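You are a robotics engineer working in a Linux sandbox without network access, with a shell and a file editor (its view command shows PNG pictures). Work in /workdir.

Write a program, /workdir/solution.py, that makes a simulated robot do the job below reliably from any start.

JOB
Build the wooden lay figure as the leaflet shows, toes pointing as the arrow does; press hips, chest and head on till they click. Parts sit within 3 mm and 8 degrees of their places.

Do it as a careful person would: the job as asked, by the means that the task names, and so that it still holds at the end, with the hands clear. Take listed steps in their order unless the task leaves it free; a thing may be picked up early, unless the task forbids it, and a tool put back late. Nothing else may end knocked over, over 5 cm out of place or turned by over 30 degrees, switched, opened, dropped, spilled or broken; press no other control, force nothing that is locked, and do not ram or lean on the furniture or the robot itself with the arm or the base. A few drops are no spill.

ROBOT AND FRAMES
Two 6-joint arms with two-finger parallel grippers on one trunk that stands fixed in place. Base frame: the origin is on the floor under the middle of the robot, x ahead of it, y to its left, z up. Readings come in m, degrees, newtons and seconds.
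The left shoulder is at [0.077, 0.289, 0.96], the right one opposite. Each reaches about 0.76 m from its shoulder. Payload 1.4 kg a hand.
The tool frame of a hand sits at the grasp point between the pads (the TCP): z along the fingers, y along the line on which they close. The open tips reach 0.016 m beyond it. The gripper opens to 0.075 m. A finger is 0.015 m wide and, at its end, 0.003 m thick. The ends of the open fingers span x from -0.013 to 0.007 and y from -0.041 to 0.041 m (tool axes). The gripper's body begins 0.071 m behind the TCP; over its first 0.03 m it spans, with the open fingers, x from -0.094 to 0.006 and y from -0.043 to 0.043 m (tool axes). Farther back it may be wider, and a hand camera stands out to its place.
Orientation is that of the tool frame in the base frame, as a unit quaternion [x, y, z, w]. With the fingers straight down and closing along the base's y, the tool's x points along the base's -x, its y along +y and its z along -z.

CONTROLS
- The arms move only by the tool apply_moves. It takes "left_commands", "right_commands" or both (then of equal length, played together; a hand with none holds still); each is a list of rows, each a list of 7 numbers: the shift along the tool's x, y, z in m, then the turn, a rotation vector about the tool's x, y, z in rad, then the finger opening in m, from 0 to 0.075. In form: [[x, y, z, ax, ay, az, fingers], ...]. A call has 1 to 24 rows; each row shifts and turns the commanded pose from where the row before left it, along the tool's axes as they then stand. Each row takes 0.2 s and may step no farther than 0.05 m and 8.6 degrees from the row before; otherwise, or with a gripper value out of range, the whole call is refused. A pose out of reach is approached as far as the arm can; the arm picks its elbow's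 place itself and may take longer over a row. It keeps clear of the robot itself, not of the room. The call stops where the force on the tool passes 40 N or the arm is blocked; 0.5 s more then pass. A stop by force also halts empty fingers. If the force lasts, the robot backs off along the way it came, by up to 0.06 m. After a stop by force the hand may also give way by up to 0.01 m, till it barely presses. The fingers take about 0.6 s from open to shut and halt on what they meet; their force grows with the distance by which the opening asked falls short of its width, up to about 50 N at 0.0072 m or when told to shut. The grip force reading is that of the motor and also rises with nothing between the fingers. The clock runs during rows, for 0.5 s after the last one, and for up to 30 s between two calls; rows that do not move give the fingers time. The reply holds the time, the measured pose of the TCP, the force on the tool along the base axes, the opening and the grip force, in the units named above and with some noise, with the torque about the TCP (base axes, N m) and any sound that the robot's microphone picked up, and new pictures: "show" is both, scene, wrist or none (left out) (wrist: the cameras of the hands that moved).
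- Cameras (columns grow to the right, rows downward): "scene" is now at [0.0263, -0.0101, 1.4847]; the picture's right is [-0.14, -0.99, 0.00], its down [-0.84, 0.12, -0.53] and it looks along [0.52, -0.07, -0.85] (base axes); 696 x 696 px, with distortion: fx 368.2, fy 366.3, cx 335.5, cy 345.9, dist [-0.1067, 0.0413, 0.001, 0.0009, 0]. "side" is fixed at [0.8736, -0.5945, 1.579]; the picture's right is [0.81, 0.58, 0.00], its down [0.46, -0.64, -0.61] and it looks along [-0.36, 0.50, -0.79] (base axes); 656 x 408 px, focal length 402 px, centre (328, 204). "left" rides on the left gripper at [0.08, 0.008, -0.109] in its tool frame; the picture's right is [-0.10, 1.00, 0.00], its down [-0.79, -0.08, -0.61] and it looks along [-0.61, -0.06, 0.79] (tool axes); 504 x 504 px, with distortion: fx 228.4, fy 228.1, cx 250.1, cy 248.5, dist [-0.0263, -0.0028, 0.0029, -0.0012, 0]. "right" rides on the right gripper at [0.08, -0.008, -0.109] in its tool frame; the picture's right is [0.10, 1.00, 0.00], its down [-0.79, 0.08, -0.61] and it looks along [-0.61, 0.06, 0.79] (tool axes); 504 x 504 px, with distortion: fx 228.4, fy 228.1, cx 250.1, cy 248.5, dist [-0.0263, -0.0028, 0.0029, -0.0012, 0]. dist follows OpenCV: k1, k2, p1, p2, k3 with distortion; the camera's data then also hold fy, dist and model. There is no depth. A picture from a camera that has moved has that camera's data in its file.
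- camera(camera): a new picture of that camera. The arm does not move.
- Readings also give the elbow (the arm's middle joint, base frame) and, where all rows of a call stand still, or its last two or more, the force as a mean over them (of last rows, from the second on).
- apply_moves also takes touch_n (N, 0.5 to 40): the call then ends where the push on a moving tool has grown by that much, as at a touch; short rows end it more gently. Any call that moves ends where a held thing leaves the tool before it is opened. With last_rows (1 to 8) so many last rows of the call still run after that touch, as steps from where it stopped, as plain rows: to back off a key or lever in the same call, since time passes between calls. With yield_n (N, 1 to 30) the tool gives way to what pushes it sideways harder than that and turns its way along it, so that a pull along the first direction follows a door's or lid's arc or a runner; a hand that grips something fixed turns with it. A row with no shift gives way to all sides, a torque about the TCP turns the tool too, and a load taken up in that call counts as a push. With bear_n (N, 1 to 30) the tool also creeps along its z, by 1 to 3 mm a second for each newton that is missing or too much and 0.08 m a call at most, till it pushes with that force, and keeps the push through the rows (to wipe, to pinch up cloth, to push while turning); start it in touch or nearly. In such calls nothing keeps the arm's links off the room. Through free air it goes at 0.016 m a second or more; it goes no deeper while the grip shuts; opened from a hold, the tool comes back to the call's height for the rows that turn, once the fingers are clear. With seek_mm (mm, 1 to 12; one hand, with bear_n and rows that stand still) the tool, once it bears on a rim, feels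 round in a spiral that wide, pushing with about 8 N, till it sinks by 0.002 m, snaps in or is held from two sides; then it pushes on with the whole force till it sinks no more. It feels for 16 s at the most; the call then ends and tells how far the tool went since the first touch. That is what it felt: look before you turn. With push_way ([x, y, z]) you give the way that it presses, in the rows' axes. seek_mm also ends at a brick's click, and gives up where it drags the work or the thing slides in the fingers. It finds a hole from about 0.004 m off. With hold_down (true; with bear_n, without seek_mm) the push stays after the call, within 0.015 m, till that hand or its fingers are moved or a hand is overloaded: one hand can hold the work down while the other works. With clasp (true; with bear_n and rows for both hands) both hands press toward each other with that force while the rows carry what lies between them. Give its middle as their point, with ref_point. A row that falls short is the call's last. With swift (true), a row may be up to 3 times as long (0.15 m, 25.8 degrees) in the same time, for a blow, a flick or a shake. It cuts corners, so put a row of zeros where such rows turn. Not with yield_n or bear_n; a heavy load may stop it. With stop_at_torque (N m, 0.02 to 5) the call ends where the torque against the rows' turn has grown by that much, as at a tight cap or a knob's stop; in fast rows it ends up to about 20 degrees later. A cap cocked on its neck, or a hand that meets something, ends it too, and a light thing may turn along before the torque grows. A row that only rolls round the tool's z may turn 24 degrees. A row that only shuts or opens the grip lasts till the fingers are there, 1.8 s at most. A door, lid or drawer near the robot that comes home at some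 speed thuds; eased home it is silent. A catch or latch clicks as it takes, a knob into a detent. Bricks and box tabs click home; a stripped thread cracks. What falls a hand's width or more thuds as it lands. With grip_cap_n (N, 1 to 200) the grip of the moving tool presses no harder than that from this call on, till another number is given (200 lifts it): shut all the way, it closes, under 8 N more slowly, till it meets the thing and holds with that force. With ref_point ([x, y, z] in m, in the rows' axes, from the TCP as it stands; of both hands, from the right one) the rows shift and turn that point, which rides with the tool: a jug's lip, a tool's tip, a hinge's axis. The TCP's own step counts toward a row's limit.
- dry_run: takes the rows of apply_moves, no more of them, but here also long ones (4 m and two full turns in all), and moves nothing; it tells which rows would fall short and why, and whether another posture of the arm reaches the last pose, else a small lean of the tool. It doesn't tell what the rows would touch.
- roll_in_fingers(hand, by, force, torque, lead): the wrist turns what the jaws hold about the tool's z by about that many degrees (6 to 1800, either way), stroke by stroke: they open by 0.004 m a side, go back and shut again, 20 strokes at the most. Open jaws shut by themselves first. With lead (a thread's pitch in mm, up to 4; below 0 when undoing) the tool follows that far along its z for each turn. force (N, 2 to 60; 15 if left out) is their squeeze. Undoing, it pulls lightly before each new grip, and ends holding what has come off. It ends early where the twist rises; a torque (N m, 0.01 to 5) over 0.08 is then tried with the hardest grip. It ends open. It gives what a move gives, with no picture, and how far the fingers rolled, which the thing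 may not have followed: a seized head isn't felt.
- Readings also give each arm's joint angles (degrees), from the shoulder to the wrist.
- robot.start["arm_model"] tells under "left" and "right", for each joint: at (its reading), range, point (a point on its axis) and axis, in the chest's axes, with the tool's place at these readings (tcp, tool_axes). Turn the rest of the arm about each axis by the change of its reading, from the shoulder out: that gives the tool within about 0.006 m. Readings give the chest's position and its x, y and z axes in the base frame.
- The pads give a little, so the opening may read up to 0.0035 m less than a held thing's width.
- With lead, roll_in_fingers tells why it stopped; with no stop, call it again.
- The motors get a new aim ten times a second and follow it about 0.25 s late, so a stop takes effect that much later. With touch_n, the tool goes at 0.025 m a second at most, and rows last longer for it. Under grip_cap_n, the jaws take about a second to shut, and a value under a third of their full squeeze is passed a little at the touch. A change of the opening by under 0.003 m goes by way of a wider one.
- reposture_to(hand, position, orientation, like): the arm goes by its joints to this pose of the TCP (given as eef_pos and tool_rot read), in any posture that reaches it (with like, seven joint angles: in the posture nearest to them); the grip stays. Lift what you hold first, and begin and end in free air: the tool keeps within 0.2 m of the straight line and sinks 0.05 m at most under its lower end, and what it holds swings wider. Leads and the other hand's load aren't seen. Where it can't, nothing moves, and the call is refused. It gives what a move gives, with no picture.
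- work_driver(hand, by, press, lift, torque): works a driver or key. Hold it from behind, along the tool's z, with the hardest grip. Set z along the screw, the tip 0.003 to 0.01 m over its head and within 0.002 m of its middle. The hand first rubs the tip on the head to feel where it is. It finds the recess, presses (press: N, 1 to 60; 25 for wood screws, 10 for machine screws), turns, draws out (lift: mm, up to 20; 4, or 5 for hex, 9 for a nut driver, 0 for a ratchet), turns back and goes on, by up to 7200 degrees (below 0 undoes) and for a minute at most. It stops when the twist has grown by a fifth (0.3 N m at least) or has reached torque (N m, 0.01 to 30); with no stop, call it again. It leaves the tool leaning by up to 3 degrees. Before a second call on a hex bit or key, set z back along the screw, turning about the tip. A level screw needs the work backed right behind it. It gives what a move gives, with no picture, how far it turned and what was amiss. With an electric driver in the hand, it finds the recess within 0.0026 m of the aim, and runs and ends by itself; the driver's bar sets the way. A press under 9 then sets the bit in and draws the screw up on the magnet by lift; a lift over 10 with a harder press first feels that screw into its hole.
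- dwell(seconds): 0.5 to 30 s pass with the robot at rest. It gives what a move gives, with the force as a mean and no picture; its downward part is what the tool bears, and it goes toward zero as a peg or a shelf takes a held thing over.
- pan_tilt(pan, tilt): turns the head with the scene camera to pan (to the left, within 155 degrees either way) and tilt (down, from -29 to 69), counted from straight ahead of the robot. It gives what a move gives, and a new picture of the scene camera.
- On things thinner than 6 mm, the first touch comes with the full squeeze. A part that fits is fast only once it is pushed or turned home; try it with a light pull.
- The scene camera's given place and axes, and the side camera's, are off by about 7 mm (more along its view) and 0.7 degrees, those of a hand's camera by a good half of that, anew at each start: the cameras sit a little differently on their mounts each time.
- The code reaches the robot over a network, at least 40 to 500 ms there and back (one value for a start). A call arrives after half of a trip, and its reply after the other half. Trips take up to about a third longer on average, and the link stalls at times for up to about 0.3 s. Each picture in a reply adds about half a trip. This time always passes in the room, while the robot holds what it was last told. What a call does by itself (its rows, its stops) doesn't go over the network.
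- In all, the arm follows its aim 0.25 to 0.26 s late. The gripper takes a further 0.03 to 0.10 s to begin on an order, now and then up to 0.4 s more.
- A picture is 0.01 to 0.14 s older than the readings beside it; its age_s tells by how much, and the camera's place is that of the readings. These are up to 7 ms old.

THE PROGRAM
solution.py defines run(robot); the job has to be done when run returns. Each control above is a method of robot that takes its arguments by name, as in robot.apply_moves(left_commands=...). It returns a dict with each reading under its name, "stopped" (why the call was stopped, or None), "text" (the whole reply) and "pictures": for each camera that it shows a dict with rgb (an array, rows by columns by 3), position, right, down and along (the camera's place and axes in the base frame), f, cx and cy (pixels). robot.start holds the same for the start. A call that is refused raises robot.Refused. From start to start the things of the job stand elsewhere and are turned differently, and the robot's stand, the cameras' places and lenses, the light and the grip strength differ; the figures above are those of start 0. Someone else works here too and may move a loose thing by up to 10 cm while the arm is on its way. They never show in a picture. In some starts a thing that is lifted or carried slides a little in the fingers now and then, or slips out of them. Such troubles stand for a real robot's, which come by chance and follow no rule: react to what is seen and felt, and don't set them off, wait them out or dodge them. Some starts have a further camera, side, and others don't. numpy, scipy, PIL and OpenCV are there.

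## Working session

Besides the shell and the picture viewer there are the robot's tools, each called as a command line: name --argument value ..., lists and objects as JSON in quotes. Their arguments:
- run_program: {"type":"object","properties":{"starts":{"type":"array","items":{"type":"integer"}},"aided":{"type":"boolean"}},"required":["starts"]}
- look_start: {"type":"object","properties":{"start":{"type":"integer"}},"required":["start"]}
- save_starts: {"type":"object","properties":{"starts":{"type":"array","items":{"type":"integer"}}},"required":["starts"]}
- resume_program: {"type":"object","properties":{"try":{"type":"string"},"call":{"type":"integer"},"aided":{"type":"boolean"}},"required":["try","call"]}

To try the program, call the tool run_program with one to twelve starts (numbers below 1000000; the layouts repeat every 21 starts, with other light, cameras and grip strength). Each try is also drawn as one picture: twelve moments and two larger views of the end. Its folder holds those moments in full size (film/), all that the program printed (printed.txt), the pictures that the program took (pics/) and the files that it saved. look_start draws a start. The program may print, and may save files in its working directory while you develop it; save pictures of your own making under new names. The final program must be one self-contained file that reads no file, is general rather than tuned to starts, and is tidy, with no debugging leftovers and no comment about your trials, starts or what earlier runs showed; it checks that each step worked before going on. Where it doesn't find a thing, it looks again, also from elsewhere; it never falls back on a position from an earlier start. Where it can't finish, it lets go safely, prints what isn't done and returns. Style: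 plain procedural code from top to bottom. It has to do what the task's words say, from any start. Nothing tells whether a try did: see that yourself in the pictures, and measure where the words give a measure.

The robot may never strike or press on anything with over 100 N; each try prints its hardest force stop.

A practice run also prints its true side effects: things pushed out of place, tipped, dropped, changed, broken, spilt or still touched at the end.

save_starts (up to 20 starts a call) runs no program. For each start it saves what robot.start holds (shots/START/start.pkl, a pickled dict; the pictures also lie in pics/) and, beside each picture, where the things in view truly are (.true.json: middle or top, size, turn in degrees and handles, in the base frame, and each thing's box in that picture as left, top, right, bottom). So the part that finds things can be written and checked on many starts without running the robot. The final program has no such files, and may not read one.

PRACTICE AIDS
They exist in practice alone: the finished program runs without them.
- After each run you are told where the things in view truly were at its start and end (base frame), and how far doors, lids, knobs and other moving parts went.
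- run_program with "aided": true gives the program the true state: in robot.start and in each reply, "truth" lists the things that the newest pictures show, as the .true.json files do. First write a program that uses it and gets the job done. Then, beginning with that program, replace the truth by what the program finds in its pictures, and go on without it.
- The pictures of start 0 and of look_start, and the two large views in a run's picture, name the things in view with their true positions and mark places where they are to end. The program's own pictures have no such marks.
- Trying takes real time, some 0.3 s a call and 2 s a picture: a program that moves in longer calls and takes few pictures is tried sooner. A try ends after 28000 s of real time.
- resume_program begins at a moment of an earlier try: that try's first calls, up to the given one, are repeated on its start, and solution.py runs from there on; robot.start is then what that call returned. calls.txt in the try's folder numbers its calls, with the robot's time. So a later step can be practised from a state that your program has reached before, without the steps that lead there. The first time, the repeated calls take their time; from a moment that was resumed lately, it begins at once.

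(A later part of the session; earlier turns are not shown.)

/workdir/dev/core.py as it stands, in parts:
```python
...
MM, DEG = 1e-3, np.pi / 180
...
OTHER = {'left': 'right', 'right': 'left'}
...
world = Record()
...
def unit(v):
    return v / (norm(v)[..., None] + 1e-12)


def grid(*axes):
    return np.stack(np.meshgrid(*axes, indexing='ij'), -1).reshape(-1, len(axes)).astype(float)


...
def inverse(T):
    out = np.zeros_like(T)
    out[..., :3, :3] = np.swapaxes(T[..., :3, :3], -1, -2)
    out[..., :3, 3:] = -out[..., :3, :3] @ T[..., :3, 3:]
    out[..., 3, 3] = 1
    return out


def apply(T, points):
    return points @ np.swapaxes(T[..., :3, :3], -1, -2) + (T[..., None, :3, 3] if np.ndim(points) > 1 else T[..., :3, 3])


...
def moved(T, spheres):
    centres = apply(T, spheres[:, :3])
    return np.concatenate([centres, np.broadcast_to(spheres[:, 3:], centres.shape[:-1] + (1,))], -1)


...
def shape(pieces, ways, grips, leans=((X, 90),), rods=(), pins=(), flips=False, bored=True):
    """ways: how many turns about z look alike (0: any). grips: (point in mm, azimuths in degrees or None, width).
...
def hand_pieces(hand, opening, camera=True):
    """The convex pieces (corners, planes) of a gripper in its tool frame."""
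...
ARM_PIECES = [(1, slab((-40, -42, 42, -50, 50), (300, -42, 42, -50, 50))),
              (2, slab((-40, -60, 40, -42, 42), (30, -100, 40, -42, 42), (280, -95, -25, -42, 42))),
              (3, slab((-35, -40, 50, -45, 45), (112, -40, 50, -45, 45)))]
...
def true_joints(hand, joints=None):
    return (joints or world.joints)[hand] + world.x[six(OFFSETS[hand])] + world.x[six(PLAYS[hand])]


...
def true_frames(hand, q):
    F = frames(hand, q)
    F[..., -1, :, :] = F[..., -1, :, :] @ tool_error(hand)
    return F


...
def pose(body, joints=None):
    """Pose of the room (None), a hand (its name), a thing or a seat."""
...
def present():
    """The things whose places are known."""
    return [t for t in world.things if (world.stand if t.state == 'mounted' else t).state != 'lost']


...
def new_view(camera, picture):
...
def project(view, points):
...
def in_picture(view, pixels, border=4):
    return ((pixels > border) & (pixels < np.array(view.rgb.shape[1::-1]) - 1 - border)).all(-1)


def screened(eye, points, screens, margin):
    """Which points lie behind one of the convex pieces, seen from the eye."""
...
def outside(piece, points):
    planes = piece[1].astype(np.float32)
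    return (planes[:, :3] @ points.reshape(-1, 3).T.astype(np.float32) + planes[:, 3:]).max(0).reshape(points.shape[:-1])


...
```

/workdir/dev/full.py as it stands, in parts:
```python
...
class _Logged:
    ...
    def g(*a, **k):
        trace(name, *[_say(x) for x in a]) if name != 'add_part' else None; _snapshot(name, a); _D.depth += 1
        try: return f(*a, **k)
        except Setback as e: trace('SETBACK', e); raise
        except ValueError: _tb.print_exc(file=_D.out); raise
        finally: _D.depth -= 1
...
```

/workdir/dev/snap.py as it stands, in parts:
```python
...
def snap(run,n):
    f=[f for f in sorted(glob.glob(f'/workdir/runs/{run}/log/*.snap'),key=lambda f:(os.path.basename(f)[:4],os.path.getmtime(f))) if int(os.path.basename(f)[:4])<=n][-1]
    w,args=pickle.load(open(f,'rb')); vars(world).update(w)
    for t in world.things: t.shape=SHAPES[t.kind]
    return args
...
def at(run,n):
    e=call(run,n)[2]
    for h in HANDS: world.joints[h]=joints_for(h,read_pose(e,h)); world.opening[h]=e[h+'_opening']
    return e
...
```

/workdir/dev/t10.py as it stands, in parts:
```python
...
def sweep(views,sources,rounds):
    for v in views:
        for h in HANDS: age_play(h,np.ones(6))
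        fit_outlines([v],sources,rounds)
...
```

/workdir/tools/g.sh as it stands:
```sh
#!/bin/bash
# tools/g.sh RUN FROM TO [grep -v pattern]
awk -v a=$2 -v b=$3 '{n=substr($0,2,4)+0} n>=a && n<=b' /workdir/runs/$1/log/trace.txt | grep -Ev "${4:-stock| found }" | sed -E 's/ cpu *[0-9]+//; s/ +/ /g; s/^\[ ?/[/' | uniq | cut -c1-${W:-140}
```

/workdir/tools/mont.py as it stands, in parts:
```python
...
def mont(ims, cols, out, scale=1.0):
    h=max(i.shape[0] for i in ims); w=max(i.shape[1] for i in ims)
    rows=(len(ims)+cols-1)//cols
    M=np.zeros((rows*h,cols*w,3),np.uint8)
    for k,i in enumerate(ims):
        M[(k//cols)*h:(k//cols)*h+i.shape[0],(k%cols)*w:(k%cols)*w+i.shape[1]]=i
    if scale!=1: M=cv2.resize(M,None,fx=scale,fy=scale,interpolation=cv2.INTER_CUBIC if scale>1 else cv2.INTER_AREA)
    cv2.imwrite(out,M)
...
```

```bash
cd /workdir; W=150 tools/g.sh 026_start0 780 1140 "stock| lower | aim | fit " | head -120; cat tools/show.py
```

```text
[789 1806s] mouth [-0.33 -0. -7.8 ]
[789 1806s] seat forearm@[0.551, 0.065, 1.055] lean28 forearm seat [0.55, 0.047, 1.021] 
[793 1814s] seated forearm [-1.25 0. ]
[793 1814s] pick hand@[0.74, -0.252, 0.738] lean0 right cost 7.0 tilt 49 REST
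[800 1837s] miss [-0.93 0.03 -0.04]
[804 1844s] put_down hand@[0.738, -0.255, 0.761] lean1 
[812 1864s] pick hand@[0.761, -0.285, 0.738] lean0 right cost 8.7 tilt 55 REST
[818 1882s] miss [-2.88 -0.37 -0.92]
[819 1884s] miss [-1.92 0.23 -0.18]
[821 1888s] SETBACK the fingers did not shut on the hand
[821 1888s] CAUGHT the fingers did not shut on the hand
[821 1888s] recover
[825 1897s] found hand [ 75.76 -31.35 74.57] [-0. 0.13 0.14] True
[829 1905s] found hand [ 76.3 -31.33 74.46] [0.06 0.14 0.33] True
[832 1911s] SETBACK no grip takes the forearm to its place
[832 1911s] CAUGHT no grip takes the forearm to its place
[832 1911s] recover
[835 1914s] SETBACK no grip takes the forearm to its place
[835 1914s] CAUGHT no grip takes the forearm to its place
[835 1914s] recover
[841 1923s] ['heard: pop'] None
[857 1958s] found forearm [ 70.97 -24.38 74.59] [-0.04 0.07 0.49] True
[857 1958s] found hand [ 75.71 -31.22 74.52] [0.03 0.14 0.23] True
[857 1958s] found hand [40.19 18.41 73.88] [1. 0.16 0.63] True
[870 1985s] found forearm [ 71.37 -24.46 74.61] [-0.07 0.09 0.66] True
[870 1985s] found hand [ 76.31 -31.35 74.4 ] [0.07 0.14 0.34] True
[870 1985s] found hand [40.2 18.33 73.88] [1. 0.17 0.72] True
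[873 1992s] press chest seat [0.547, -0.008, 0.933]
[873 1992s] press with right [ 0.04 270. 45. 6.74]
[880 2010s] press 0 [ 2.04 -2.12 1.1 ] [1.6, 0.7, 0.7]
[881 2013s] press 2 [-0.58 0.24 -8.97] [4.6, 3.7, 3.2]
[885 2021s] press head seat [0.548, -0.009, 0.987]
[885 2021s] press with right [ 0. 300. 40. 4.94]
[888 2028s] SETBACK the right arm cannot reach
[888 2028s] CAUGHT the right arm cannot reach
[888 2028s] recover
[893 2037s] press hips seat [0.547, -0.008, 0.888]
[893 2037s] press with right [ 0.07 270. 65. 9.96]
[901 2054s] press 0 [ 0.37 -1.5 6.15] [-1.8, -1.2, 0.6]
[902 2054s] ['heard: snap'] None
[902 2057s] press 2 [-0.02 -0.99 4.81] [-2.8, -0.7, 2.4]
[906 2064s] pick forearm@[0.712, -0.244, 0.745] lean93 right cost 5.0 tilt 45
[912 2082s] miss [-1.19 0.11 -0.52]
[916 2088s] thread forearm@[0.707, -0.243, 0.764] lean92 forearm seat [0.545, -0.066, 1.02]
[928 2114s] mouth [-0.1 0.17 -1.23]
[941 2139s] mouth [ 0.33 1.02 -6.72]
[941 2139s] seat forearm@[0.545, -0.084, 1.055] lean28 forearm seat [0.546, -0.066, 1.02] 
[946 2149s] seated forearm [-1.23 0. ]
[946 2149s] pick hand@[0.404, 0.183, 0.739] lean0 left cost 1.3 tilt 45
[953 2171s] miss [0.08 0.84 0.59]
[957 2178s] thread hand@[0.406, 0.183, 0.766] lean2 hand seat [0.548, 0.064, 1.052]
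[970 2205s] mouth [ 0.41 -0.15 -7.56]
[970 2205s] seat hand@[0.548, 0.067, 1.055] lean28 hand seat [0.548, 0.065, 1.052] 
[974 2212s] seated hand [-0.72 0.74]
[974 2212s] inspect hand seat [0.549, 0.065, 1.052]
[979 2228s] seated hand [-0.79 2.46]
[979 2228s] SETBACK no grip takes the hand to its place
[979 2228s] CAUGHT no grip takes the hand to its place
[979 2228s] recover
[984 2239s] SETBACK no grip takes the hand to its place
[984 2239s] CAUGHT no grip takes the hand to its place
[984 2239s] recover
[987 2242s] SETBACK no grip takes the hand to its place
[987 2242s] CAUGHT no grip takes the hand to its place
[987 2242s] recover
[993 2251s] ['heard: pop'] None
[1009 2285s] found hand [ 75.84 -31.17 74.46] [0.04 0.13 0.23] True
[1013 2294s] found hand [ 76.25 -31.23 74.43] [0.06 0.14 0.31] True
[1016 2301s] press chest seat [0.547, -0.008, 0.933]
[1016 2301s] press with right [ 0.04 270. 40. 8.96]
[1023 2321s] press 0 [ 1.24 -2.8 1.67] [0.3, 0.7, 1.3]
[1024 2323s] press 2 [ 0.73 -2.12 -0.27] [1.4, 0.4, 2.9]
[1025 2326s] press 4 [-0.19 -3.21 -1.64] [1.6, 0.9, 5.8]
[1026 2329s] press 6 [ 0.82 -4.79 -1.83] [-1.3, -0.1, 5.1]
[1027 2331s] press 8 [ 0.71 -5.09 -2.52] [-0.1, 0.1, 7.3]
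[1028 2334s] press 10 [ 0.26 -6.26 -3.55] [0.8, -0.6, 10.1]
[1029 2337s] press 12 [-0.11 -6.79 -4.45] [0.5, -0.9, 10.7]
[1030 2339s] press 14 [ 0.47 -6.54 -4.85] [3.4, 2.0, 14.6]
[1031 2342s] press 16 [-0.1 -8.05 -6.25] [0.3, 0.1, 15.2]
[1035 2352s] press head seat [0.561, -0.008, 0.986]
[1035 2352s] press with right [ 0. 300. 55. 7.17]
[1042 2368s] press 0 [ 1.4 -2.22 0.92] [-1.1, -0.4, -0.5]
[1043 2371s] press 2 [ 1.79 -3.06 -0.8 ] [-1.7, -1.3, -0.5]
[1044 2374s] press 4 [ 2.32 -5.28 -1.97] [-5.2, -3.1, 0.7]
[1045 2377s] press 6 [ 1.8 -6.72 -2.78] [1.8, 0.9, 8.0]
[1046 2380s] press 8 [ 3.12 -7.21 -3.8 ] [0.3, -0.4, 7.0]
[1047 2382s] press 10 [ 3.01 -8.4 -5.46] [1.6, 0.6, 9.6]
[1051 2392s] press hips seat [0.548, -0.007, 0.888]
[1051 2392s] press with right [ 0.07 270. 65. 8.78]
[1059 2409s] press 0 [ 0.3 -0.46 6.1 ] [-1.0, -1.4, -0.3]
[1060 2412s] press 2 [ 0.35 -0.53 5.55] [0.0, -0.4, 1.8]
[1061 2415s] press 4 [1.08 0.22 4.36] [-2.6, -1.9, 4.7]
[1062 2418s] press 6 [0.77 0.3 3.85] [0.0, -0.4, 5.9]
[1063 2421s] press 8 [0.75 0.4 3.35] [-1.2, -0.3, 8.3]
[1064 2423s] press 10 [ 0.53 1.26 -3.79] [-0.4, -1.0, 9.2]
[1068 2432s] press chest seat [0.552, -0.008, 0.933]
[1068 2432s] press with left [ 0.04 270. 55. 11.44]
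[1076 2455s] press 0 [-1.26 -4.65 -1.45] [2.5, -2.5, 1.3]
[1077 2458s] press 2 [-1.27 -6.12 -3.87] [2.3, -1.2, 1.7]
[1078 2461s] press 4 [ 1. 0.01 -21.36] [2.3, -2.8, 1.4]
[1082 2470s] press head seat [0.547, -0.007, 0.987]
[1082 2470s] press with left [ 0. 240. 45. 5.43]
[1083 2470s] [] stopped in row 5 (left hand): the held thing left the tool; the commanded pose is now the measured one
[1083 2473s] SETBACK stopped in row 5 (left hand): the held thing left the tool; the commanded pose is now the measured one
[1083 2473s] CAUGHT stopped in row 5 (left hand): the held thing left the tool; the commanded pose is now the measured one
[1083 2473s] recover
[1088 2481s] press hips seat [0.546, -0.007, 0.888]
[1088 2481s] press with left [ 0.07 270. 65. 9.94]
[1096 2498s] press 0 [ 0.17 -1.97 6.35] [-0.1, 0.4, -0.3]
[1097 2501s] press 2 [-0.22 -1.66 5.37] [1.0, -0.5, 1.6]
[1098 2501s] ['heard: snap'] None
[1098 2504s] press 4 [-0.28 -0.86 3.32] [-1.3, 0.5, 5.1]
[1102 2512s] SETBACK no grip takes the hand to its place
[1102 2512s] CAUGHT no grip takes the hand to its place
[1102 2512s] recover
[1106 2520s] SETBACK no grip takes the hand to its place
[1106 2520s] CAUGHT no grip takes the hand to its place
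[1106 2520s] recover
[1128 2561s] found hand [ 75.69 -31.11 74.53] [0.02 0.13 0.22] True
[1132 2570s] found hand [ 76.18 -31.19 74.44] [0.05 0.14 0.34] True
# python tools/show.py COLS SCALE crop(x0,y0,x1,y1|-) run:call[,call..] ...
import sys,glob,cv2; sys.path.insert(0,'/workdir/tools'); from mont import mont
cols,scale,box=int(sys.argv[1]),float(sys.argv[2]),sys.argv[3]; ims=[]
for a in sys.argv[4:]:
    run,calls=a.split(':')
    for c in calls.split(','):
        lo,hi=(map(int,c.split('-')) if '-' in c else (int(c),int(c)))
        for n in range(lo,hi+1):
            for f in sorted(glob.glob((f'/workdir/runs/{run}' if run!='rp' else '/tmp/rp')+f'/log/{n:04d}_*.jpg')):
                im=cv2.imread(f)
                if box!='-': x0,y0,x1,y1=map(int,box.split(',')); im=im[y0:y1,x0:x1].copy()
                cv2.putText(im,run[-7:]+' '+f.split('/')[-1][:-4],(3,14),0,.45,(0,255,255),1); ims.append(im)
mont(ims,cols,'/workdir/view/a.png',scale)
```

```bash
cd /workdir; W=170 tools/g.sh 026_start0 793 832 "stock" | head -50; cat dev/snap.py; python tools/show.py 3 0.6 - 026_start0:795-821
```

```text
[793 1814s] fit l+r forearm 62/1.00 stand 0/0.00 hips 40/1.00 chest 93/1.00 head 81/1.00
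[793 1814s] seated forearm [-1.25 0. ]
[793 1814s] pick hand@[0.74, -0.252, 0.738] lean0 right cost 7.0 tilt 49 REST
[796 1828s] fit r hand 32/1.00
[799 1834s] fit r hand 36/1.00
[800 1837s] miss [-0.93 0.03 -0.04]
[804 1844s] fit r hand 24/1.00 open 13.2
[804 1844s] put_down hand@[0.738, -0.255, 0.761] lean1 
[807 1853s] fit r hand 24/0.92 open 13.2
[812 1864s] fit r hand 38/1.00
[812 1864s] pick hand@[0.761, -0.285, 0.738] lean0 right cost 8.7 tilt 55 REST
[814 1874s] fit r hand 41/1.00
[817 1880s] fit r hand 50/0.98
[818 1882s] miss [-2.88 -0.37 -0.92]
[819 1884s] miss [-1.92 0.23 -0.18]
[821 1888s] SETBACK the fingers did not shut on the hand
[821 1888s] CAUGHT the fingers did not shut on the hand
[821 1888s] recover
[825 1897s] found hand [ 75.76 -31.35 74.57] [-0. 0.13 0.14] True
[829 1905s] found hand [ 76.3 -31.33 74.46] [0.06 0.14 0.33] True
[832 1911s] SETBACK no grip takes the forearm to its place
[832 1911s] CAUGHT no grip takes the forearm to its place
[832 1911s] recover
import sys,glob,pickle,os; sys.path.insert(0,'/workdir/dev')
import full; from full import *
full._D.save=False
def snap(run,n):
    f=[f for f in sorted(glob.glob(f'/workdir/runs/{run}/log/*.snap'),key=lambda f:(os.path.basename(f)[:4],os.path.getmtime(f))) if int(os.path.basename(f)[:4])<=n][-1]
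    w,args=pickle.load(open(f,'rb')); vars(world).update(w)
    for t in world.things: t.shape=SHAPES[t.kind]
    return args
def call(run,n):
    name,kw,e=pickle.load(open(f'/workdir/runs/{run}/log/{n:04d}.pkl','rb'))
    for p in e['pictures'].values(): p['rgb']=cv2.imdecode(p['rgb'],1)
    return name,kw,e
def at(run,n):
    e=call(run,n)[2]
    for h in HANDS: world.joints[h]=joints_for(h,read_pose(e,h)); world.opening[h]=e[h+'_opening']
    return e
def gaps(hand,limit=.012):
    T=pose(hand); out=[]
    for name,piece in zip('f1 f2 f3 f1 f2 f3 body wrist cam bracket'.split(),hand_pieces(hand,world.opening[hand])):
        for t in present():
            s=moved(inverse(T)@pose(t),t.shape.spheres); g=(outside(piece,s[:,:3])-s[:,3]).min()
            if g<limit: out.append(f'{name}-{t.kind} {g*1e3:.1f}')
    return out
if __name__=='__main__':
    run,hand,a,b=sys.argv[1],sys.argv[2],int(sys.argv[3]),int(sys.argv[4]); snap(run,a)
    for n in range(a,b+1): at(run,n); print(n,gaps(hand))
```

View /workdir/view/a.png

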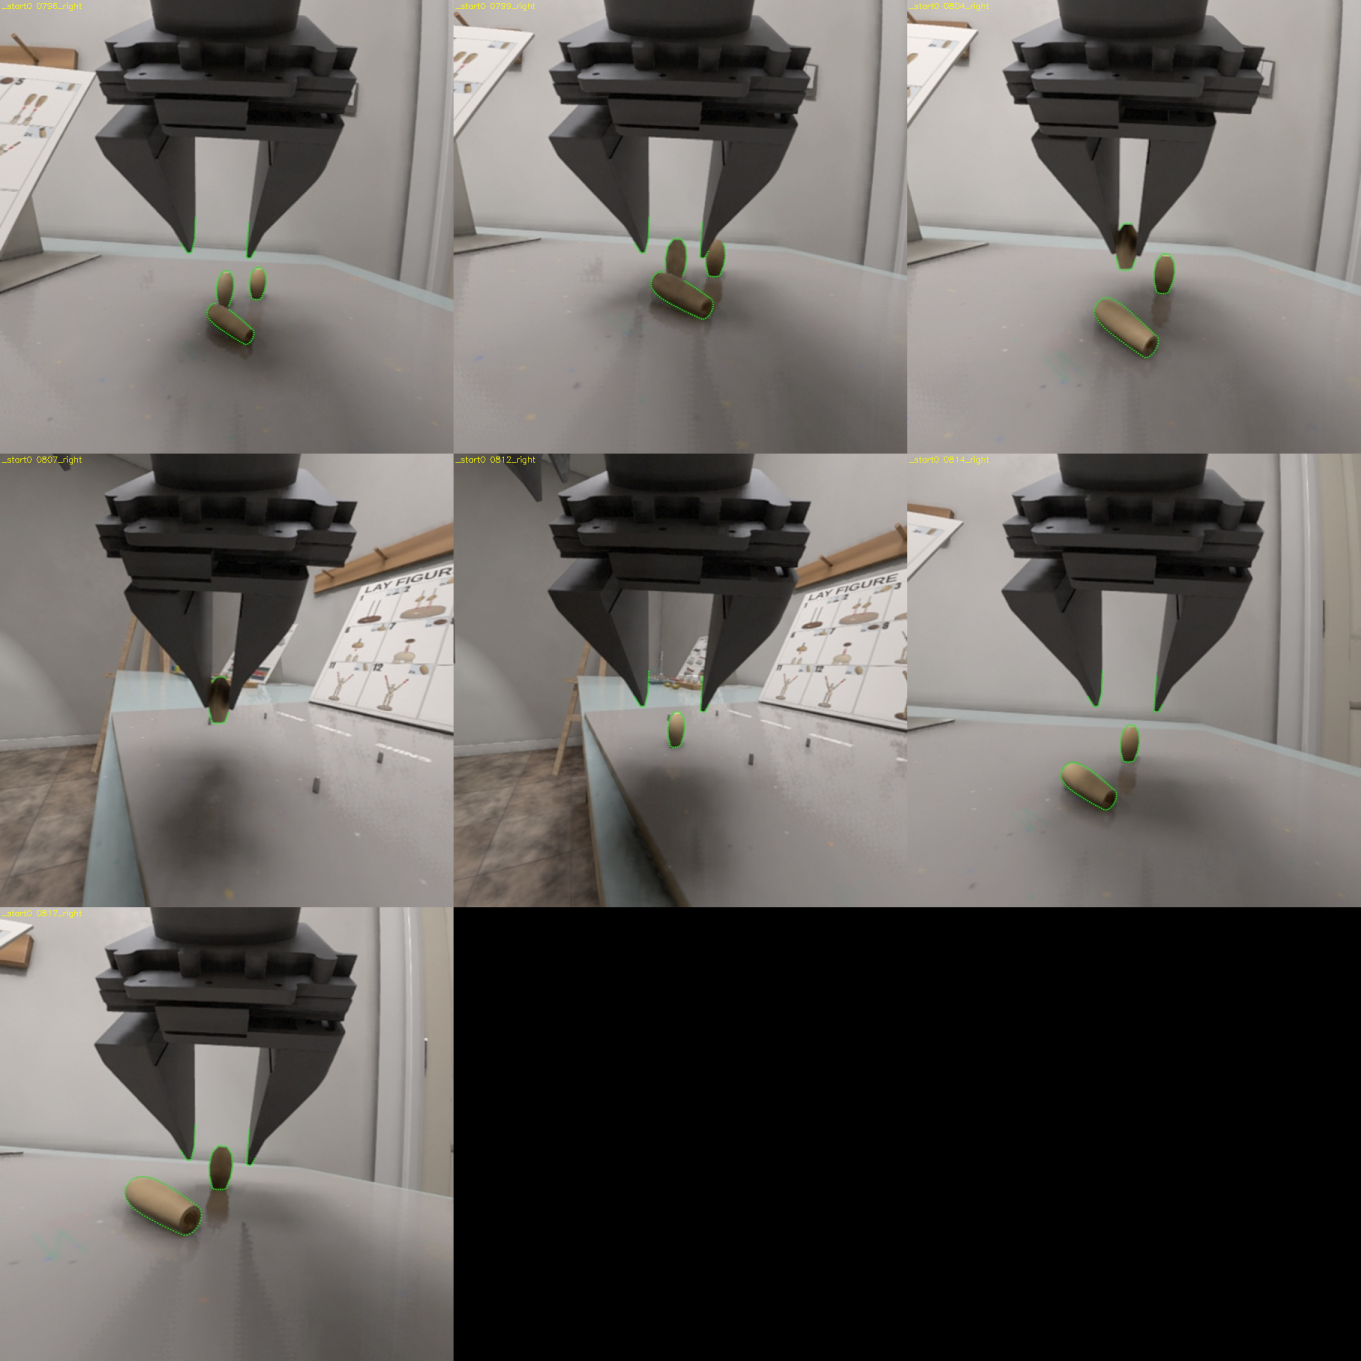

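```bash
cd /workdir; cat dev/calls.py; cd /tmp/rp; python /workdir/dev/calls.py 026_start0 815 823;  python /workdir/dev/calls.py 026_start0 838 842; python /workdir/dev/calls.py 026_start0 990 994; grep -n "forearm" /workdir/runs/026_start0/log/trace.txt | head -8 | cut -c1-260
```

```text
import sys,pickle,numpy as np
from scipy.spatial.transform import Rotation as R
np.set_printoptions(precision=1,suppress=True,linewidth=200)
run,a,b=sys.argv[1],int(sys.argv[2]),int(sys.argv[3]); prev={}
for n in range(a-1,b+1):
    name,kw,e=pickle.load(open(f'/workdir/runs/{run}/log/{n:04d}.pkl','rb'))
    for h in 'left','right':
        p,r=np.array(e[h+'_eef_pos']),R.from_quat(e[h+'_tool_rot'])
        if h+'_commands' in kw and n>=a:
            rows=np.array(kw[h+'_commands']); q=prev[h][1]; d=np.zeros(3); q0=q
            for row in rows: d+=q.apply(row[:3]); q=q*R.from_rotvec(row[3:6])
            print(n,h[0],len(rows),'cmd',d*1e3,np.degrees((q*q0.inv()).as_rotvec()),'got',(p-prev[h][0])*1e3,np.degrees((r*q0.inv()).as_rotvec()),'F',e[h+'_contact_force'],'T',e[h+'_ft_torque'],'op',round(e[h+'_opening']*1e3,1),e.get('heard') or '')
        prev[h]=p,r
815 r 11 cmd [ 23.   -7.1 -16.5] [-0.4  0.3 -0.5] got [ 24.4  -4.6 -14.9] [-0.2 -0.1 -0.4] F [-3.2, -0.4, 0.7] T [0.04, -0.03, 0.0] op 36.2 
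816 r 9 cmd [  8.6  -2.8 -12.8] [ 0.1  0.8 -0.1] got [  9.   -2.2 -12.9] [ 0.1  0.9 -0.3] F [-11.1, -0.2, 3.0] T [-0.01, -0.08, 0.02] op 36.2 
817 r 1 cmd [0. 0. 0.] [0. 0. 0.] got [-0.1 -0.9  0.6] [ 0.1 -0.1  0. ] F [-2.9, -0.3, 0.4] T [0.0, -0.02, 0.01] op 36.2 
818 r 9 cmd [10.2 -3.4 -5.3] [-0.  -0.3 -0.4] got [10.2 -3.5 -5.2] [ 0.  -0.  -0.3] F [-2.5, 0.4, 0.7] T [-0.01, 0.01, -0.04] op 36.2 
819 r 5 cmd [-0.5  1.2 -1.6] [-0.1 -0.  -0.1] got [ 0.2  0.6 -1.3] [ 0.  -0.3 -0.4] F [-1.7, 0.1, 0.3] T [0.01, -0.03, 0.0] op 36.2 
820 r 1 cmd [0. 0. 0.] [0. 0. 0.] got [-0.4  0.2 -2. ] [-0.1  0.4  0.1] F [-2.4, 0.1, 0.5] T [0.01, -0.01, 0.02] op 19.1 
821 r 1 cmd [0. 0. 0.] [0. 0. 0.] got [-0.6 -1.  -1. ] [0. 0. 0.] F [8.1, 1.0, -2.0] T [0.01, 0.1, 0.01] op 0.0 
822 r 1 cmd [0. 0. 0.] [0. 0. 0.] got [-0.3  0.5 -0.8] [-0.1  0.1 -0.1] F [-0.2, -0.4, 0.3] T [0.02, 0.0, 0.02] op 15.2 
823 r 11 cmd [-32.    8.   20.5] [-0.2  0.4 -0.1] got [-33.6   5.9  13.2] [-0.   1.1  0. ] F [1.9, -0.5, -0.2] T [0.01, -0.01, -0.01] op 15.2 
838 l 1 cmd [0. 0. 0.] [0. 0. 0.] got [ 0.3 -0.8  0.6] [-0.1 -0.1 -0.1] F [-2.4, 1.0, 0.1] T [0.0, 0.0, -0.02] op 74.9 
839 l 12 cmd [100.1  13.4 -11.2] [  2.3 -12.2 -85.1] got [102.4  13.8 -12.5] [  2.7 -11.6 -84.9] F [-7.8, 1.6, -0.8] T [0.02, -0.01, 0.04] op 74.9 
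840 l 1 cmd [0. 0. 0.] [0. 0. 0.] got [0.1 0.4 0.3] [-0.   0.   0.1] F [-1.9, -0.2, 0.3] T [0.05, 0.0, 0.06] op 74.9 
841 l 7 cmd [-131.8 -187.1   11.1] [ 4.4  8.3 25.5] got [-128.1 -186.4    9.8] [ 4.3  8.6 25. ] F [1.6, -0.8, -0.7] T [-0.01, -0.01, -0.06] op 74.9 pop
842 l 1 cmd [0. 0. 0.] [ 0. -0. -0.] got [-1.6 -0.6 -0.8] [-0.1  0.1 -0.2] F [0.8, -1.3, 0.7] T [-0.03, 0.04, -0.02] op 74.9 
990 l 1 cmd [0. 0. 0.] [0. 0. 0.] got [-0.1 -0.3  0.1] [ 0.  0. -0.] F [-1.7, -0.7, 0.6] T [-0.02, 0.02, -0.02] op 74.7 
991 l 12 cmd [ 69.    9.3 -12.4] [  4.8 -12.7 -84.9] got [ 70.6   8.8 -11.7] [  5.2 -12.3 -84.2] F [-1.1, -0.3, -0.5] T [0.02, 0.0, 0.08] op 74.7 
992 l 1 cmd [0. 0. 0.] [0. 0. 0.] got [0.2 0.1 0. ] [ 0.1 -0.   0. ] F [-0.6, -0.2, 0.3] T [0.04, 0.02, 0.04] op 74.7 
993 l 7 cmd [-119.  -188.3   11.4] [ 2.4 10.  25.3] got [-121.2 -189.5   11.6] [ 2.  10.2 24.6] F [5.6, -3.8, -0.1] T [-0.02, 0.04, -0.06] op 74.7 pop
994 l 1 cmd [0. 0. 0.] [ 0. -0. -0.] got [-0.9 -0.5 -0.7] [ 0.   0.1 -0.1] F [1.3, -0.9, 0.0] T [0.0, -0.02, 0.0] op 74.7 
6:[  27     48s cpu  16]       found forearm [ 68.44 -25.91  73.9 ] [1.   0.04 0.39] False
15:[  27     48s cpu  16]       found forearm [41.21 -9.27 73.9 ] [1.   0.09 0.32] False
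25:[  27     48s cpu  28]       found forearm [ 68.49 -25.93  73.9 ] [1.   0.05 0.48] False
36:[  27     48s cpu  28]       found forearm [41.34 -9.15 73.9 ] [1.   0.1  0.29] False
46:[  44    106s cpu  31]   stand@[0.554, 0.075, 0.739] lean0 hips@[0.444, -0.173, 0.739] lean0 waist@[0.474, -0.1, 0.739] lean0 chest@[0.549, -0.487, 0.73] lean0 head@[0.546, -0.409, 0.739] lean0 foot@[0.453, 0.026, 0.739] lean0 shin@[0.452, 0.093, 0.739] lea
91:[ 125    296s cpu  57]       found forearm [ 68.54 -25.98  73.91] [1.   0.06 0.38] False
93:[ 125    296s cpu  57]       found forearm [41.3  -9.06 73.89] [1.   0.07 0.37] False
166:[ 215    512s cpu  76]       stock forearm 11.0 0.18
```

```bash
cd /workdir; cat > dev/sweep.py <<'E'
# python dev/sweep.py RUN HAND CALL : gaps of the arm's pieces to the things along the call's move
import sys; sys.path.insert(0,'/workdir/dev')
from snap import *
run,hand,n=sys.argv[1],sys.argv[2],int(sys.argv[3]); snap(run,n)
at(run,n-1); a=true_joints(hand).copy(); at(run,n); b=true_joints(hand).copy()
print(np.degrees(a),np.degrees(b))
for t in np.linspace(0,1,11):
    F=true_frames(hand,a+(b-a)*t); out=[]
    for name,link,piece in [(nm,6,p) for nm,p in zip('f1 f2 f3 f1 f2 f3 body wrist cam bracket'.split(),hand_pieces(hand,world.opening[hand]))]+[(f'link{i}',i,p) for i,p in ARM_PIECES]:
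        for th in present():
            s=moved(inverse(F[link])@pose(th),th.shape.spheres); g=(outside(piece,s[:,:3])-s[:,3]); k=g.argmin()
            if g[k]<.04: out.append((g[k],f'{name}-{th.kind} {g[k]*1e3:.0f} at {np.round(s[k,:3]*1e3)}'))
    print(round(t,1),F[-1,:3,3],[o[1] for o in sorted(out)[:3]])
E
cd /tmp/rp; python /workdir/dev/sweep.py 026_start0 left 841; python /workdir/dev/sweep.py 026_start0 left 993; grep -n "forearm\|SETBACK" /workdir/runs/026_start0/log/trace.txt | grep -v " fit " | sed -n 8,40p | cut -c1-160
```

```text
[-4.82 46.24 66.9  56.97 11.71 51.12] [-32.59  40.12  75.07  59.38   0.01  -0.61]
0.0 [0.53 0.26 0.86] []
0.1 [0.52 0.24 0.86] []
0.2 [0.51 0.22 0.86] []
0.3 [0.5  0.2  0.86] []
0.4 [0.49 0.18 0.86] ['link3-chest 39 at [-78. -86.  56.]']
0.5 [0.48 0.16 0.86] ['link3-upper arm 37 at [-84. -89. 116.]', 'link3-forearm 37 at [-84. -77.  92.]']
0.6 [0.47 0.14 0.86] []
0.7 [0.45 0.12 0.86] ['body-forearm 38 at [-139.    3. -147.]']
0.8 [0.44 0.11 0.87] ['body-forearm 38 at [-137.   19. -143.]', 'body-upper arm 39 at [-139.   15. -136.]']
0.9 [0.43 0.09 0.87] ['body-forearm 39 at [-139.   38. -148.]']
1.0 [0.41 0.07 0.87] []
[-7.01 41.01 76.28 49.7   8.35 33.76] [-34.45  39.77  75.39  59.43  -1.33 -17.4 ]
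0.0 [0.51 0.24 0.86] []
0.1 [0.51 0.22 0.86] []
0.2 [0.5  0.2  0.86] []
0.3 [0.49 0.18 0.86] ['link3-hand 38 at [-84. -89.  59.]']
0.4 [0.48 0.16 0.86] []
0.5 [0.46 0.14 0.86] ['body-hips 37 at [-146.  -84.  -16.]']
0.6 [0.45 0.12 0.86] ['body-hips 35 at [-144.  -68.  -18.]', 'body-forearm 39 at [-140.  -25. -146.]', 'body-upper arm 40 at [-140.  -31. -133.]']
0.7 [0.44 0.11 0.86] ['body-hips 35 at [-142.  -45.  -18.]', 'body-forearm 39 at [-141.   -8. -147.]']
0.8 [0.43 0.09 0.87] ['body-hips 38 at [-145.  -30.  -19.]']
0.9 [0.41 0.07 0.87] []
1.0 [0.4  0.06 0.87] []
81:[ 100    248s cpu  48]     SETBACK the fingers did not shut on the foot
82:[ 100    248s cpu  48]   SETBACK the fingers did not shut on the foot
91:[ 125    296s cpu  57]       found forearm [ 68.54 -25.98  73.91] [1.   0.06 0.38] False
93:[ 125    296s cpu  57]       found forearm [41.3  -9.06 73.89] [1.   0.07 0.37] False
115:[ 156    372s cpu  65]     SETBACK the fingers did not shut on the foot
116:[ 156    372s cpu  65]   SETBACK the fingers did not shut on the foot
156:[ 211    500s cpu  75]     SETBACK the fingers did not shut on the foot
157:[ 211    500s cpu  75]   SETBACK the fingers did not shut on the foot
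161:[ 214    511s cpu  75]     SETBACK the right arm did not arrive
162:[ 214    511s cpu  75]   SETBACK the right arm did not arrive
166:[ 215    512s cpu  76]       stock forearm 11.0 0.18
168:[ 215    512s cpu  76]       found forearm [ 70.77 -24.49  74.6 ] [-0.01  0.19  0.32] True
169:[ 224    534s cpu  77]       found forearm [ 71.37 -24.64  74.68] [-0.08  0.09  0.61] True
540:[ 748   1718s cpu 154]   SETBACK the left arm cannot reach
557:[ 766   1754s cpu 156]   pick forearm@[0.416, -0.089, 0.739] lean0 left cost 0.9 tilt 49
562:[ 776   1778s cpu 157]   thread forearm@[0.415, -0.087, 0.762] lean2 forearm seat [0.549, 0.047, 1.021]
573:[ 789   1806s cpu 160]     seat forearm@[0.551, 0.065, 1.055] lean28 forearm seat [0.55, 0.047, 1.021] 
576:[ 793   1814s cpu 160]       seated forearm [-1.25  0.  ]
590:[ 821   1888s cpu 169]     SETBACK the fingers did not shut on the hand
591:[ 821   1888s cpu 169]   SETBACK the fingers did not shut on the hand
603:[ 832   1911s cpu 170]   SETBACK no grip takes the forearm to its place
604:[ 832   1911s cpu 170] CAUGHT no grip takes the forearm to its place
612:[ 835   1914s cpu 171]   SETBACK no grip takes the forearm to its place
613:[ 835   1914s cpu 171] CAUGHT no grip takes the forearm to its place
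622:[ 857   1958s cpu 174]       found forearm [ 70.97 -24.38  74.59] [-0.04  0.07  0.49] True
625:[ 870   1985s cpu 176]       found forearm [ 71.37 -24.46  74.61] [-0.07  0.09  0.66] True
638:[ 888   2028s cpu 178]   SETBACK the right arm cannot reach
655:[ 906   2064s cpu 180]   pick forearm@[0.712, -0.244, 0.745] lean93 right cost 5.0 tilt 45
660:[ 916   2088s cpu 181]   thread forearm@[0.707, -0.243, 0.764] lean92 forearm seat [0.545, -0.066, 1.02]
681:[ 941   2139s cpu 186]     seat forearm@[0.545, -0.084, 1.055] lean28 forearm seat [0.546, -0.066, 1.02] 
685:[ 946   2149s cpu 186]       seated forearm [-1.23  0.  ]
709:[ 979   2228s cpu 191]   SETBACK no grip takes the hand to its place
718:[ 984   2239s cpu 192]   SETBACK no grip takes the hand to its place
```

```bash
cd /workdir; cat > dev/armview.py <<'E'
# python dev/armview.py RUN CALL[:cam] ... : the arm pieces drawn over pictures
import sys; sys.path.insert(0,'/workdir/dev'); sys.path.insert(0,'/workdir/tools')
from snap import *; from mont import mont
run=sys.argv[1]; ims=[]
for a in sys.argv[2:]:
    n=int(a.split(':')[0]); snap(run,n); e=at(run,n)
    for c,p in e['pictures'].items():
        if ':' in a and c!=a.split(':')[1]: continue
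        v=new_view(c,p); im=(255*(v.rgb[...,::-1]/255.)**.6).astype(np.uint8).copy()
        k=700/im.shape[0]; im=cv2.resize(im,None,fx=k,fy=k,interpolation=cv2.INTER_CUBIC)
        for T,piece in v.screens[2:]:
            px,d=project(v,apply(T,piece[0]))
            if d.min()>.03: cv2.polylines(im,[cv2.convexHull(np.int32(px*k))],True,(0,255,0),1,cv2.LINE_AA)
        im=im if c=='scene' else im[::-1,::-1].copy()
        cv2.putText(im,f'{n} {c}',(3,14),0,.5,(0,255,255),1); ims.append(im)
mont(ims,2,'/workdir/view/a.png',1)
E
cd /tmp/rp; python /workdir/dev/armview.py 026_start0 840 842 835 979
```

```text
(no output)
```

View /workdir/view/a.png

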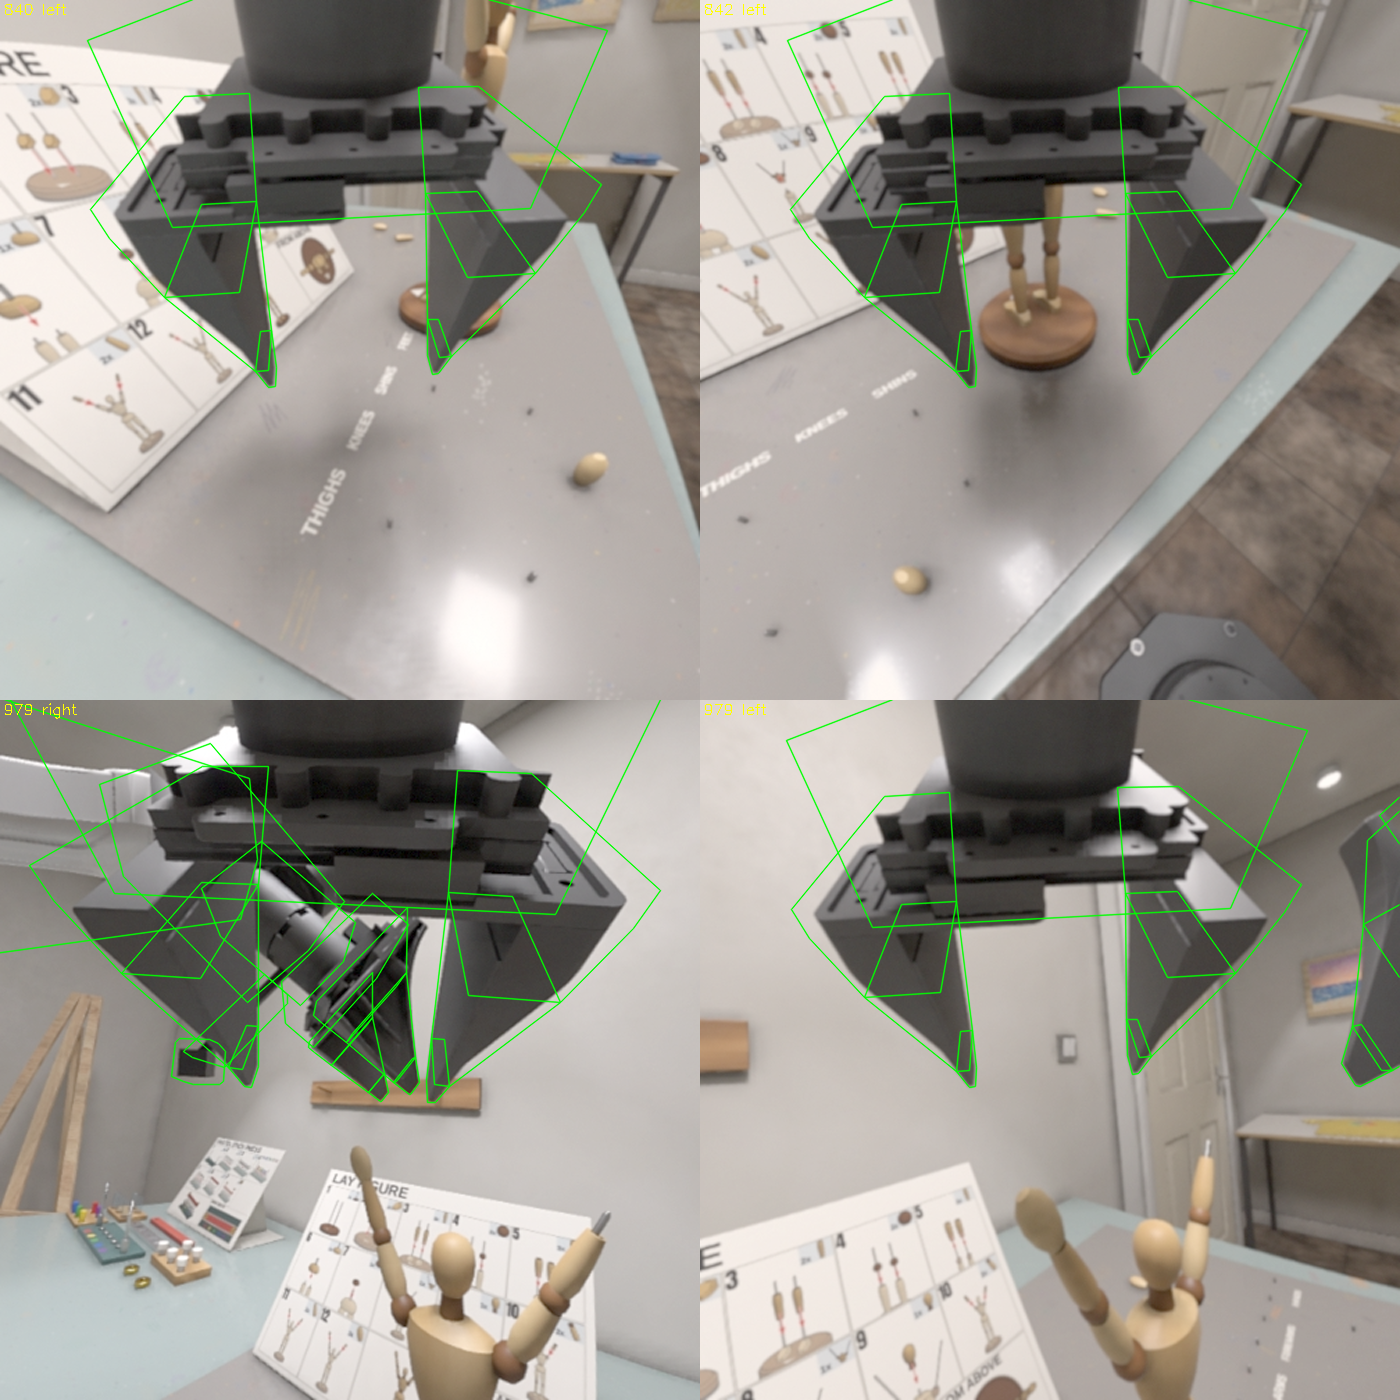

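```bash
cd /workdir; ls runs/026_start0/film | head -30; ls runs/026_start0/pics | grep -c scene;  ls runs/026_start0/pics | grep scene | head -30 | tr '\n' ' '; cd /tmp/rp; python - <<'E'
import sys; sys.path.insert(0,'/workdir/dev')
from snap import *
# find calls whose picture shows the other arm's link 3 best
best=[]
import glob
for run in ('026_start0','026_start3'):
  for f in sorted(glob.glob(f'/workdir/runs/{run}/log/*_left.jpg')+glob.glob(f'/workdir/runs/{run}/log/*_right.jpg')):
    n=int(os.path.basename(f)[:4]); c=f.split('_')[-1][:-4]
    if n<100: continue
    snap(run,n); e=at(run,n)
    if c not in e['pictures']: continue
    v=new_view(c,e['pictures'][c]); o=OTHER[c]; F=true_frames(o,true_joints(o))
    pts=apply(F[3],grid([-.09,0,.09],[0],[-.03,.04,.11,.18])); vis=in_picture(v,project(v,pts)[0])&(project(v,pts)[1]>.05)&~screened(v.T[:3,3],pts,[s for s in v.screens if np.allclose(s[0],pose(c))],0.)
    side=abs(unit(F[3][:3,3]-v.T[:3,3])@F[3][:3,Y])
    best.append((vis.sum()+4*side,vis.sum(),round(side,2),run,n,c))
print(sorted(best)[::-1][:12])
E
```

```text
00_0s.png
01_97s.png
02_201s.png
03_382s.png
04_700s.png
05_960s.png
06_1463s.png
07_1897s.png
08_2142s.png
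09_2243s.png
10_2518s.png
11_2580s.png
40
000_scene.json 000_scene.png 006_scene.json 006_scene.png 007_scene.json 007_scene.png 058_scene.json 058_scene.png 1043_scene.json 1043_scene.png 1046_scene.json 1046_scene.png 1049_scene.json 1049_scene.png 106_scene.json 106_scene.png 1148_scene.json 1148_scene.png 1166_scene.json 1166_scene.png 1169_scene.json 1169_scene.png 1198_scene.json 1198_scene.png 128_scene.json 128_scene.png 190_scene.json 190_scene.png 250_scene.json 250_scene.png [(12.731245526705912, 10, 0.68, '026_start3', 247, 'left'), (12.692904949004404, 10, 0.67, '026_start0', 303, 'left'), (11.254358790173152, 8, 0.81, '026_start0', 425, 'right'), (11.129120259081006, 8, 0.78, '026_start0', 573, 'right'), (10.752717339342581, 8, 0.69, '026_start3', 161, 'right'), (10.33846544012294, 7, 0.83, '026_start3', 653, 'right'), (10.159306223221778, 8, 0.54, '026_start3', 156, 'left'), (10.13723148124578, 8, 0.53, '026_start3', 314, 'right'), (10.101122314801676, 8, 0.53, '026_start0', 396, 'left'), (10.044551205519955, 7, 0.76, '026_start0', 364, 'left'), (9.993848076589035, 7, 0.75, '026_start0', 577, 'right'), (9.967358694699257, 7, 0.74, '026_start3', 204, 'right')]
```

```bash
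cd /tmp/rp; python /workdir/dev/armview.py 026_start0 303:left 425:right 573:right 364:left
```

```text
(no output)
```

View /workdir/view/a.png

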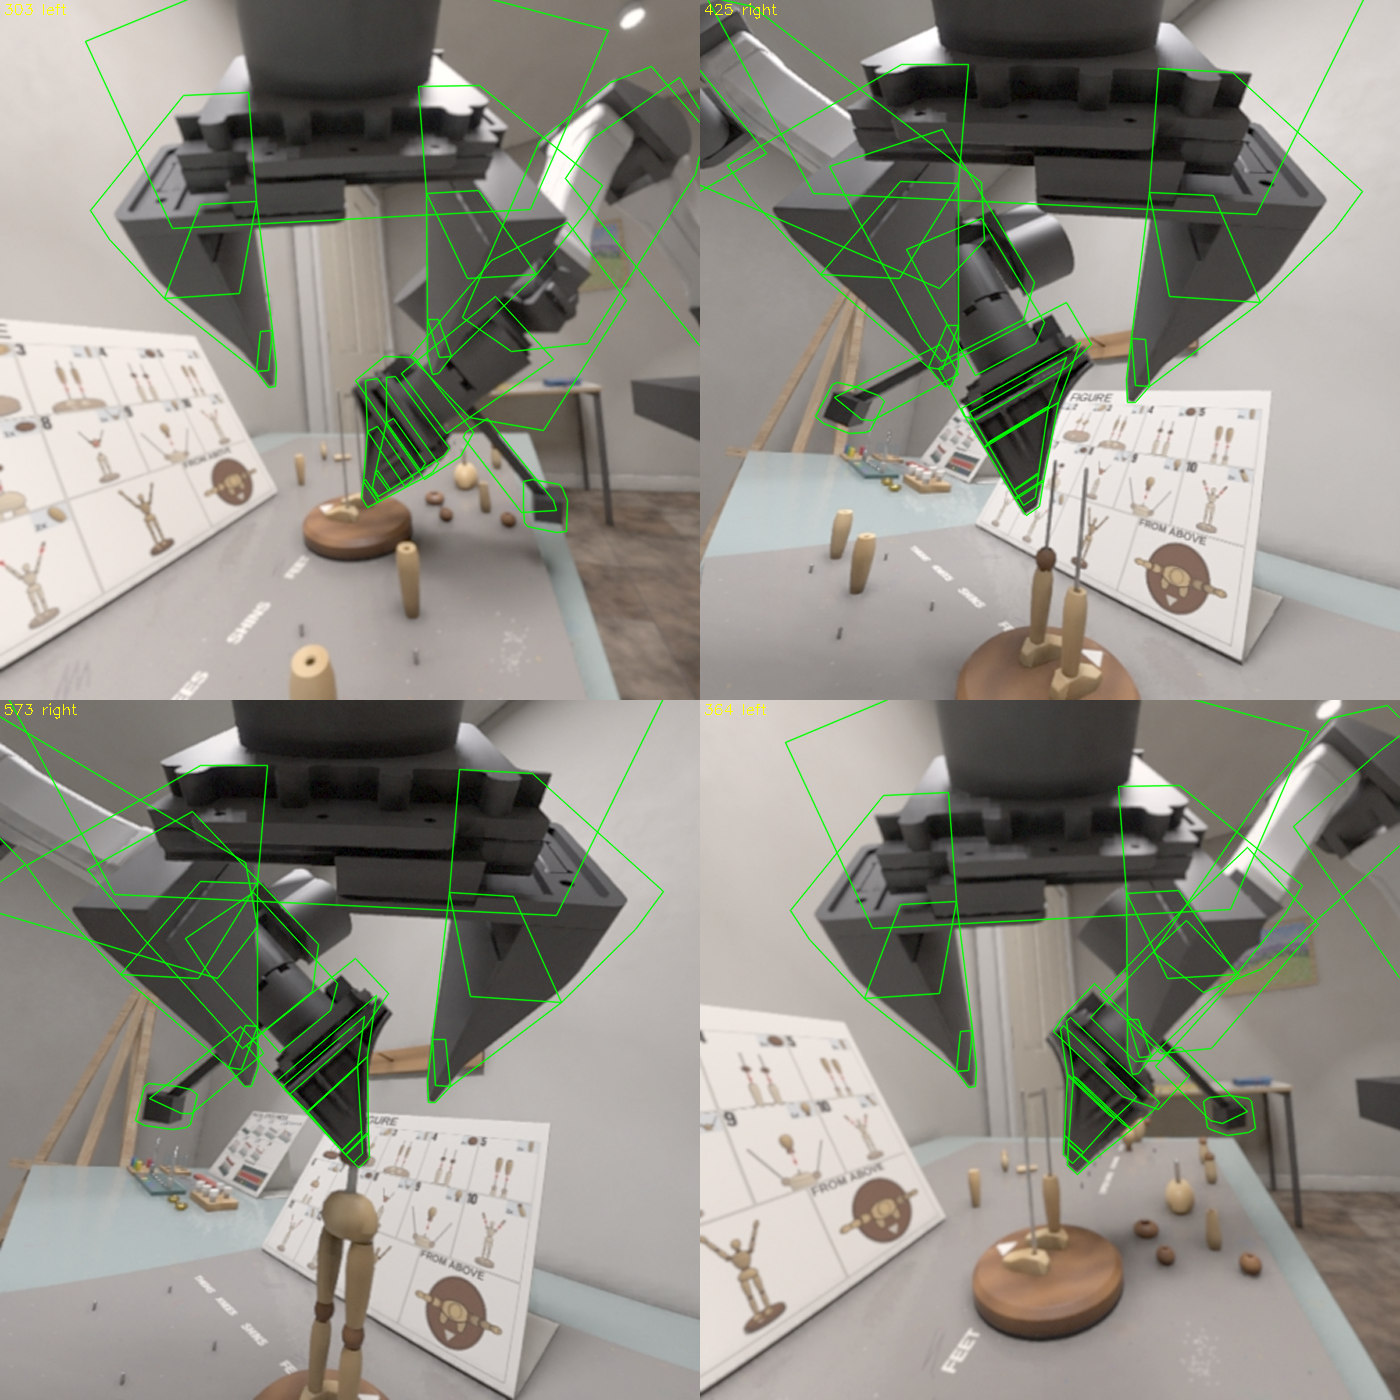

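```bash
cd /workdir; cat > dev/armview2.py <<'E'
import sys; sys.path.insert(0,'/workdir/dev'); sys.path.insert(0,'/workdir/tools')
from snap import *; from mont import mont
ims=[]
def ring(x,r,z=74): a=np.linspace(0,2*np.pi,40); return np.c_[np.full(40,x),r*np.cos(a),z+r*np.sin(a)]*MM
for a in sys.argv[1:]:
    run,n,c=a.split(':'); n=int(n); run='026_start'+run; snap(run,n); e=at(run,n)
    v=new_view(c,e['pictures'][c]); im=(255*(v.rgb[...,::-1]/255.)**.6).astype(np.uint8).copy()
    k=4; im=cv2.resize(im,None,fx=k,fy=k,interpolation=cv2.INTER_CUBIC)
    F=true_frames(OTHER[c],true_joints(OTHER[c]))
    for x,col in (-40,(0,255,0)),(-70,(255,255,0)),(-80,(0,255,255)),(-90,(0,0,255)):
        px,d=project(v,apply(F[3],ring(x,29))); cv2.polylines(im,[np.int32((px+.5)*k)],True,col,1,cv2.LINE_AA)
    cx,cy=np.int32(project(v,apply(F[3],np.array([[-.05,0,.07]])))[0][0]*k)
    im=np.pad(im,((300,300),(300,300),(0,0)))[cy+50:cy+550,cx+50:cx+550][::-1,::-1].copy()
    cv2.putText(im,f'{n} {c}',(3,14),0,.5,(0,255,255),1); ims.append(im)
mont(ims,3,'/workdir/view/a.png',1)
E
cd /tmp/rp; python /workdir/dev/armview2.py 0:303:left 0:425:right 0:573:right 0:364:left 3:247:left 3:653:right
```

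```text
(no output)
```

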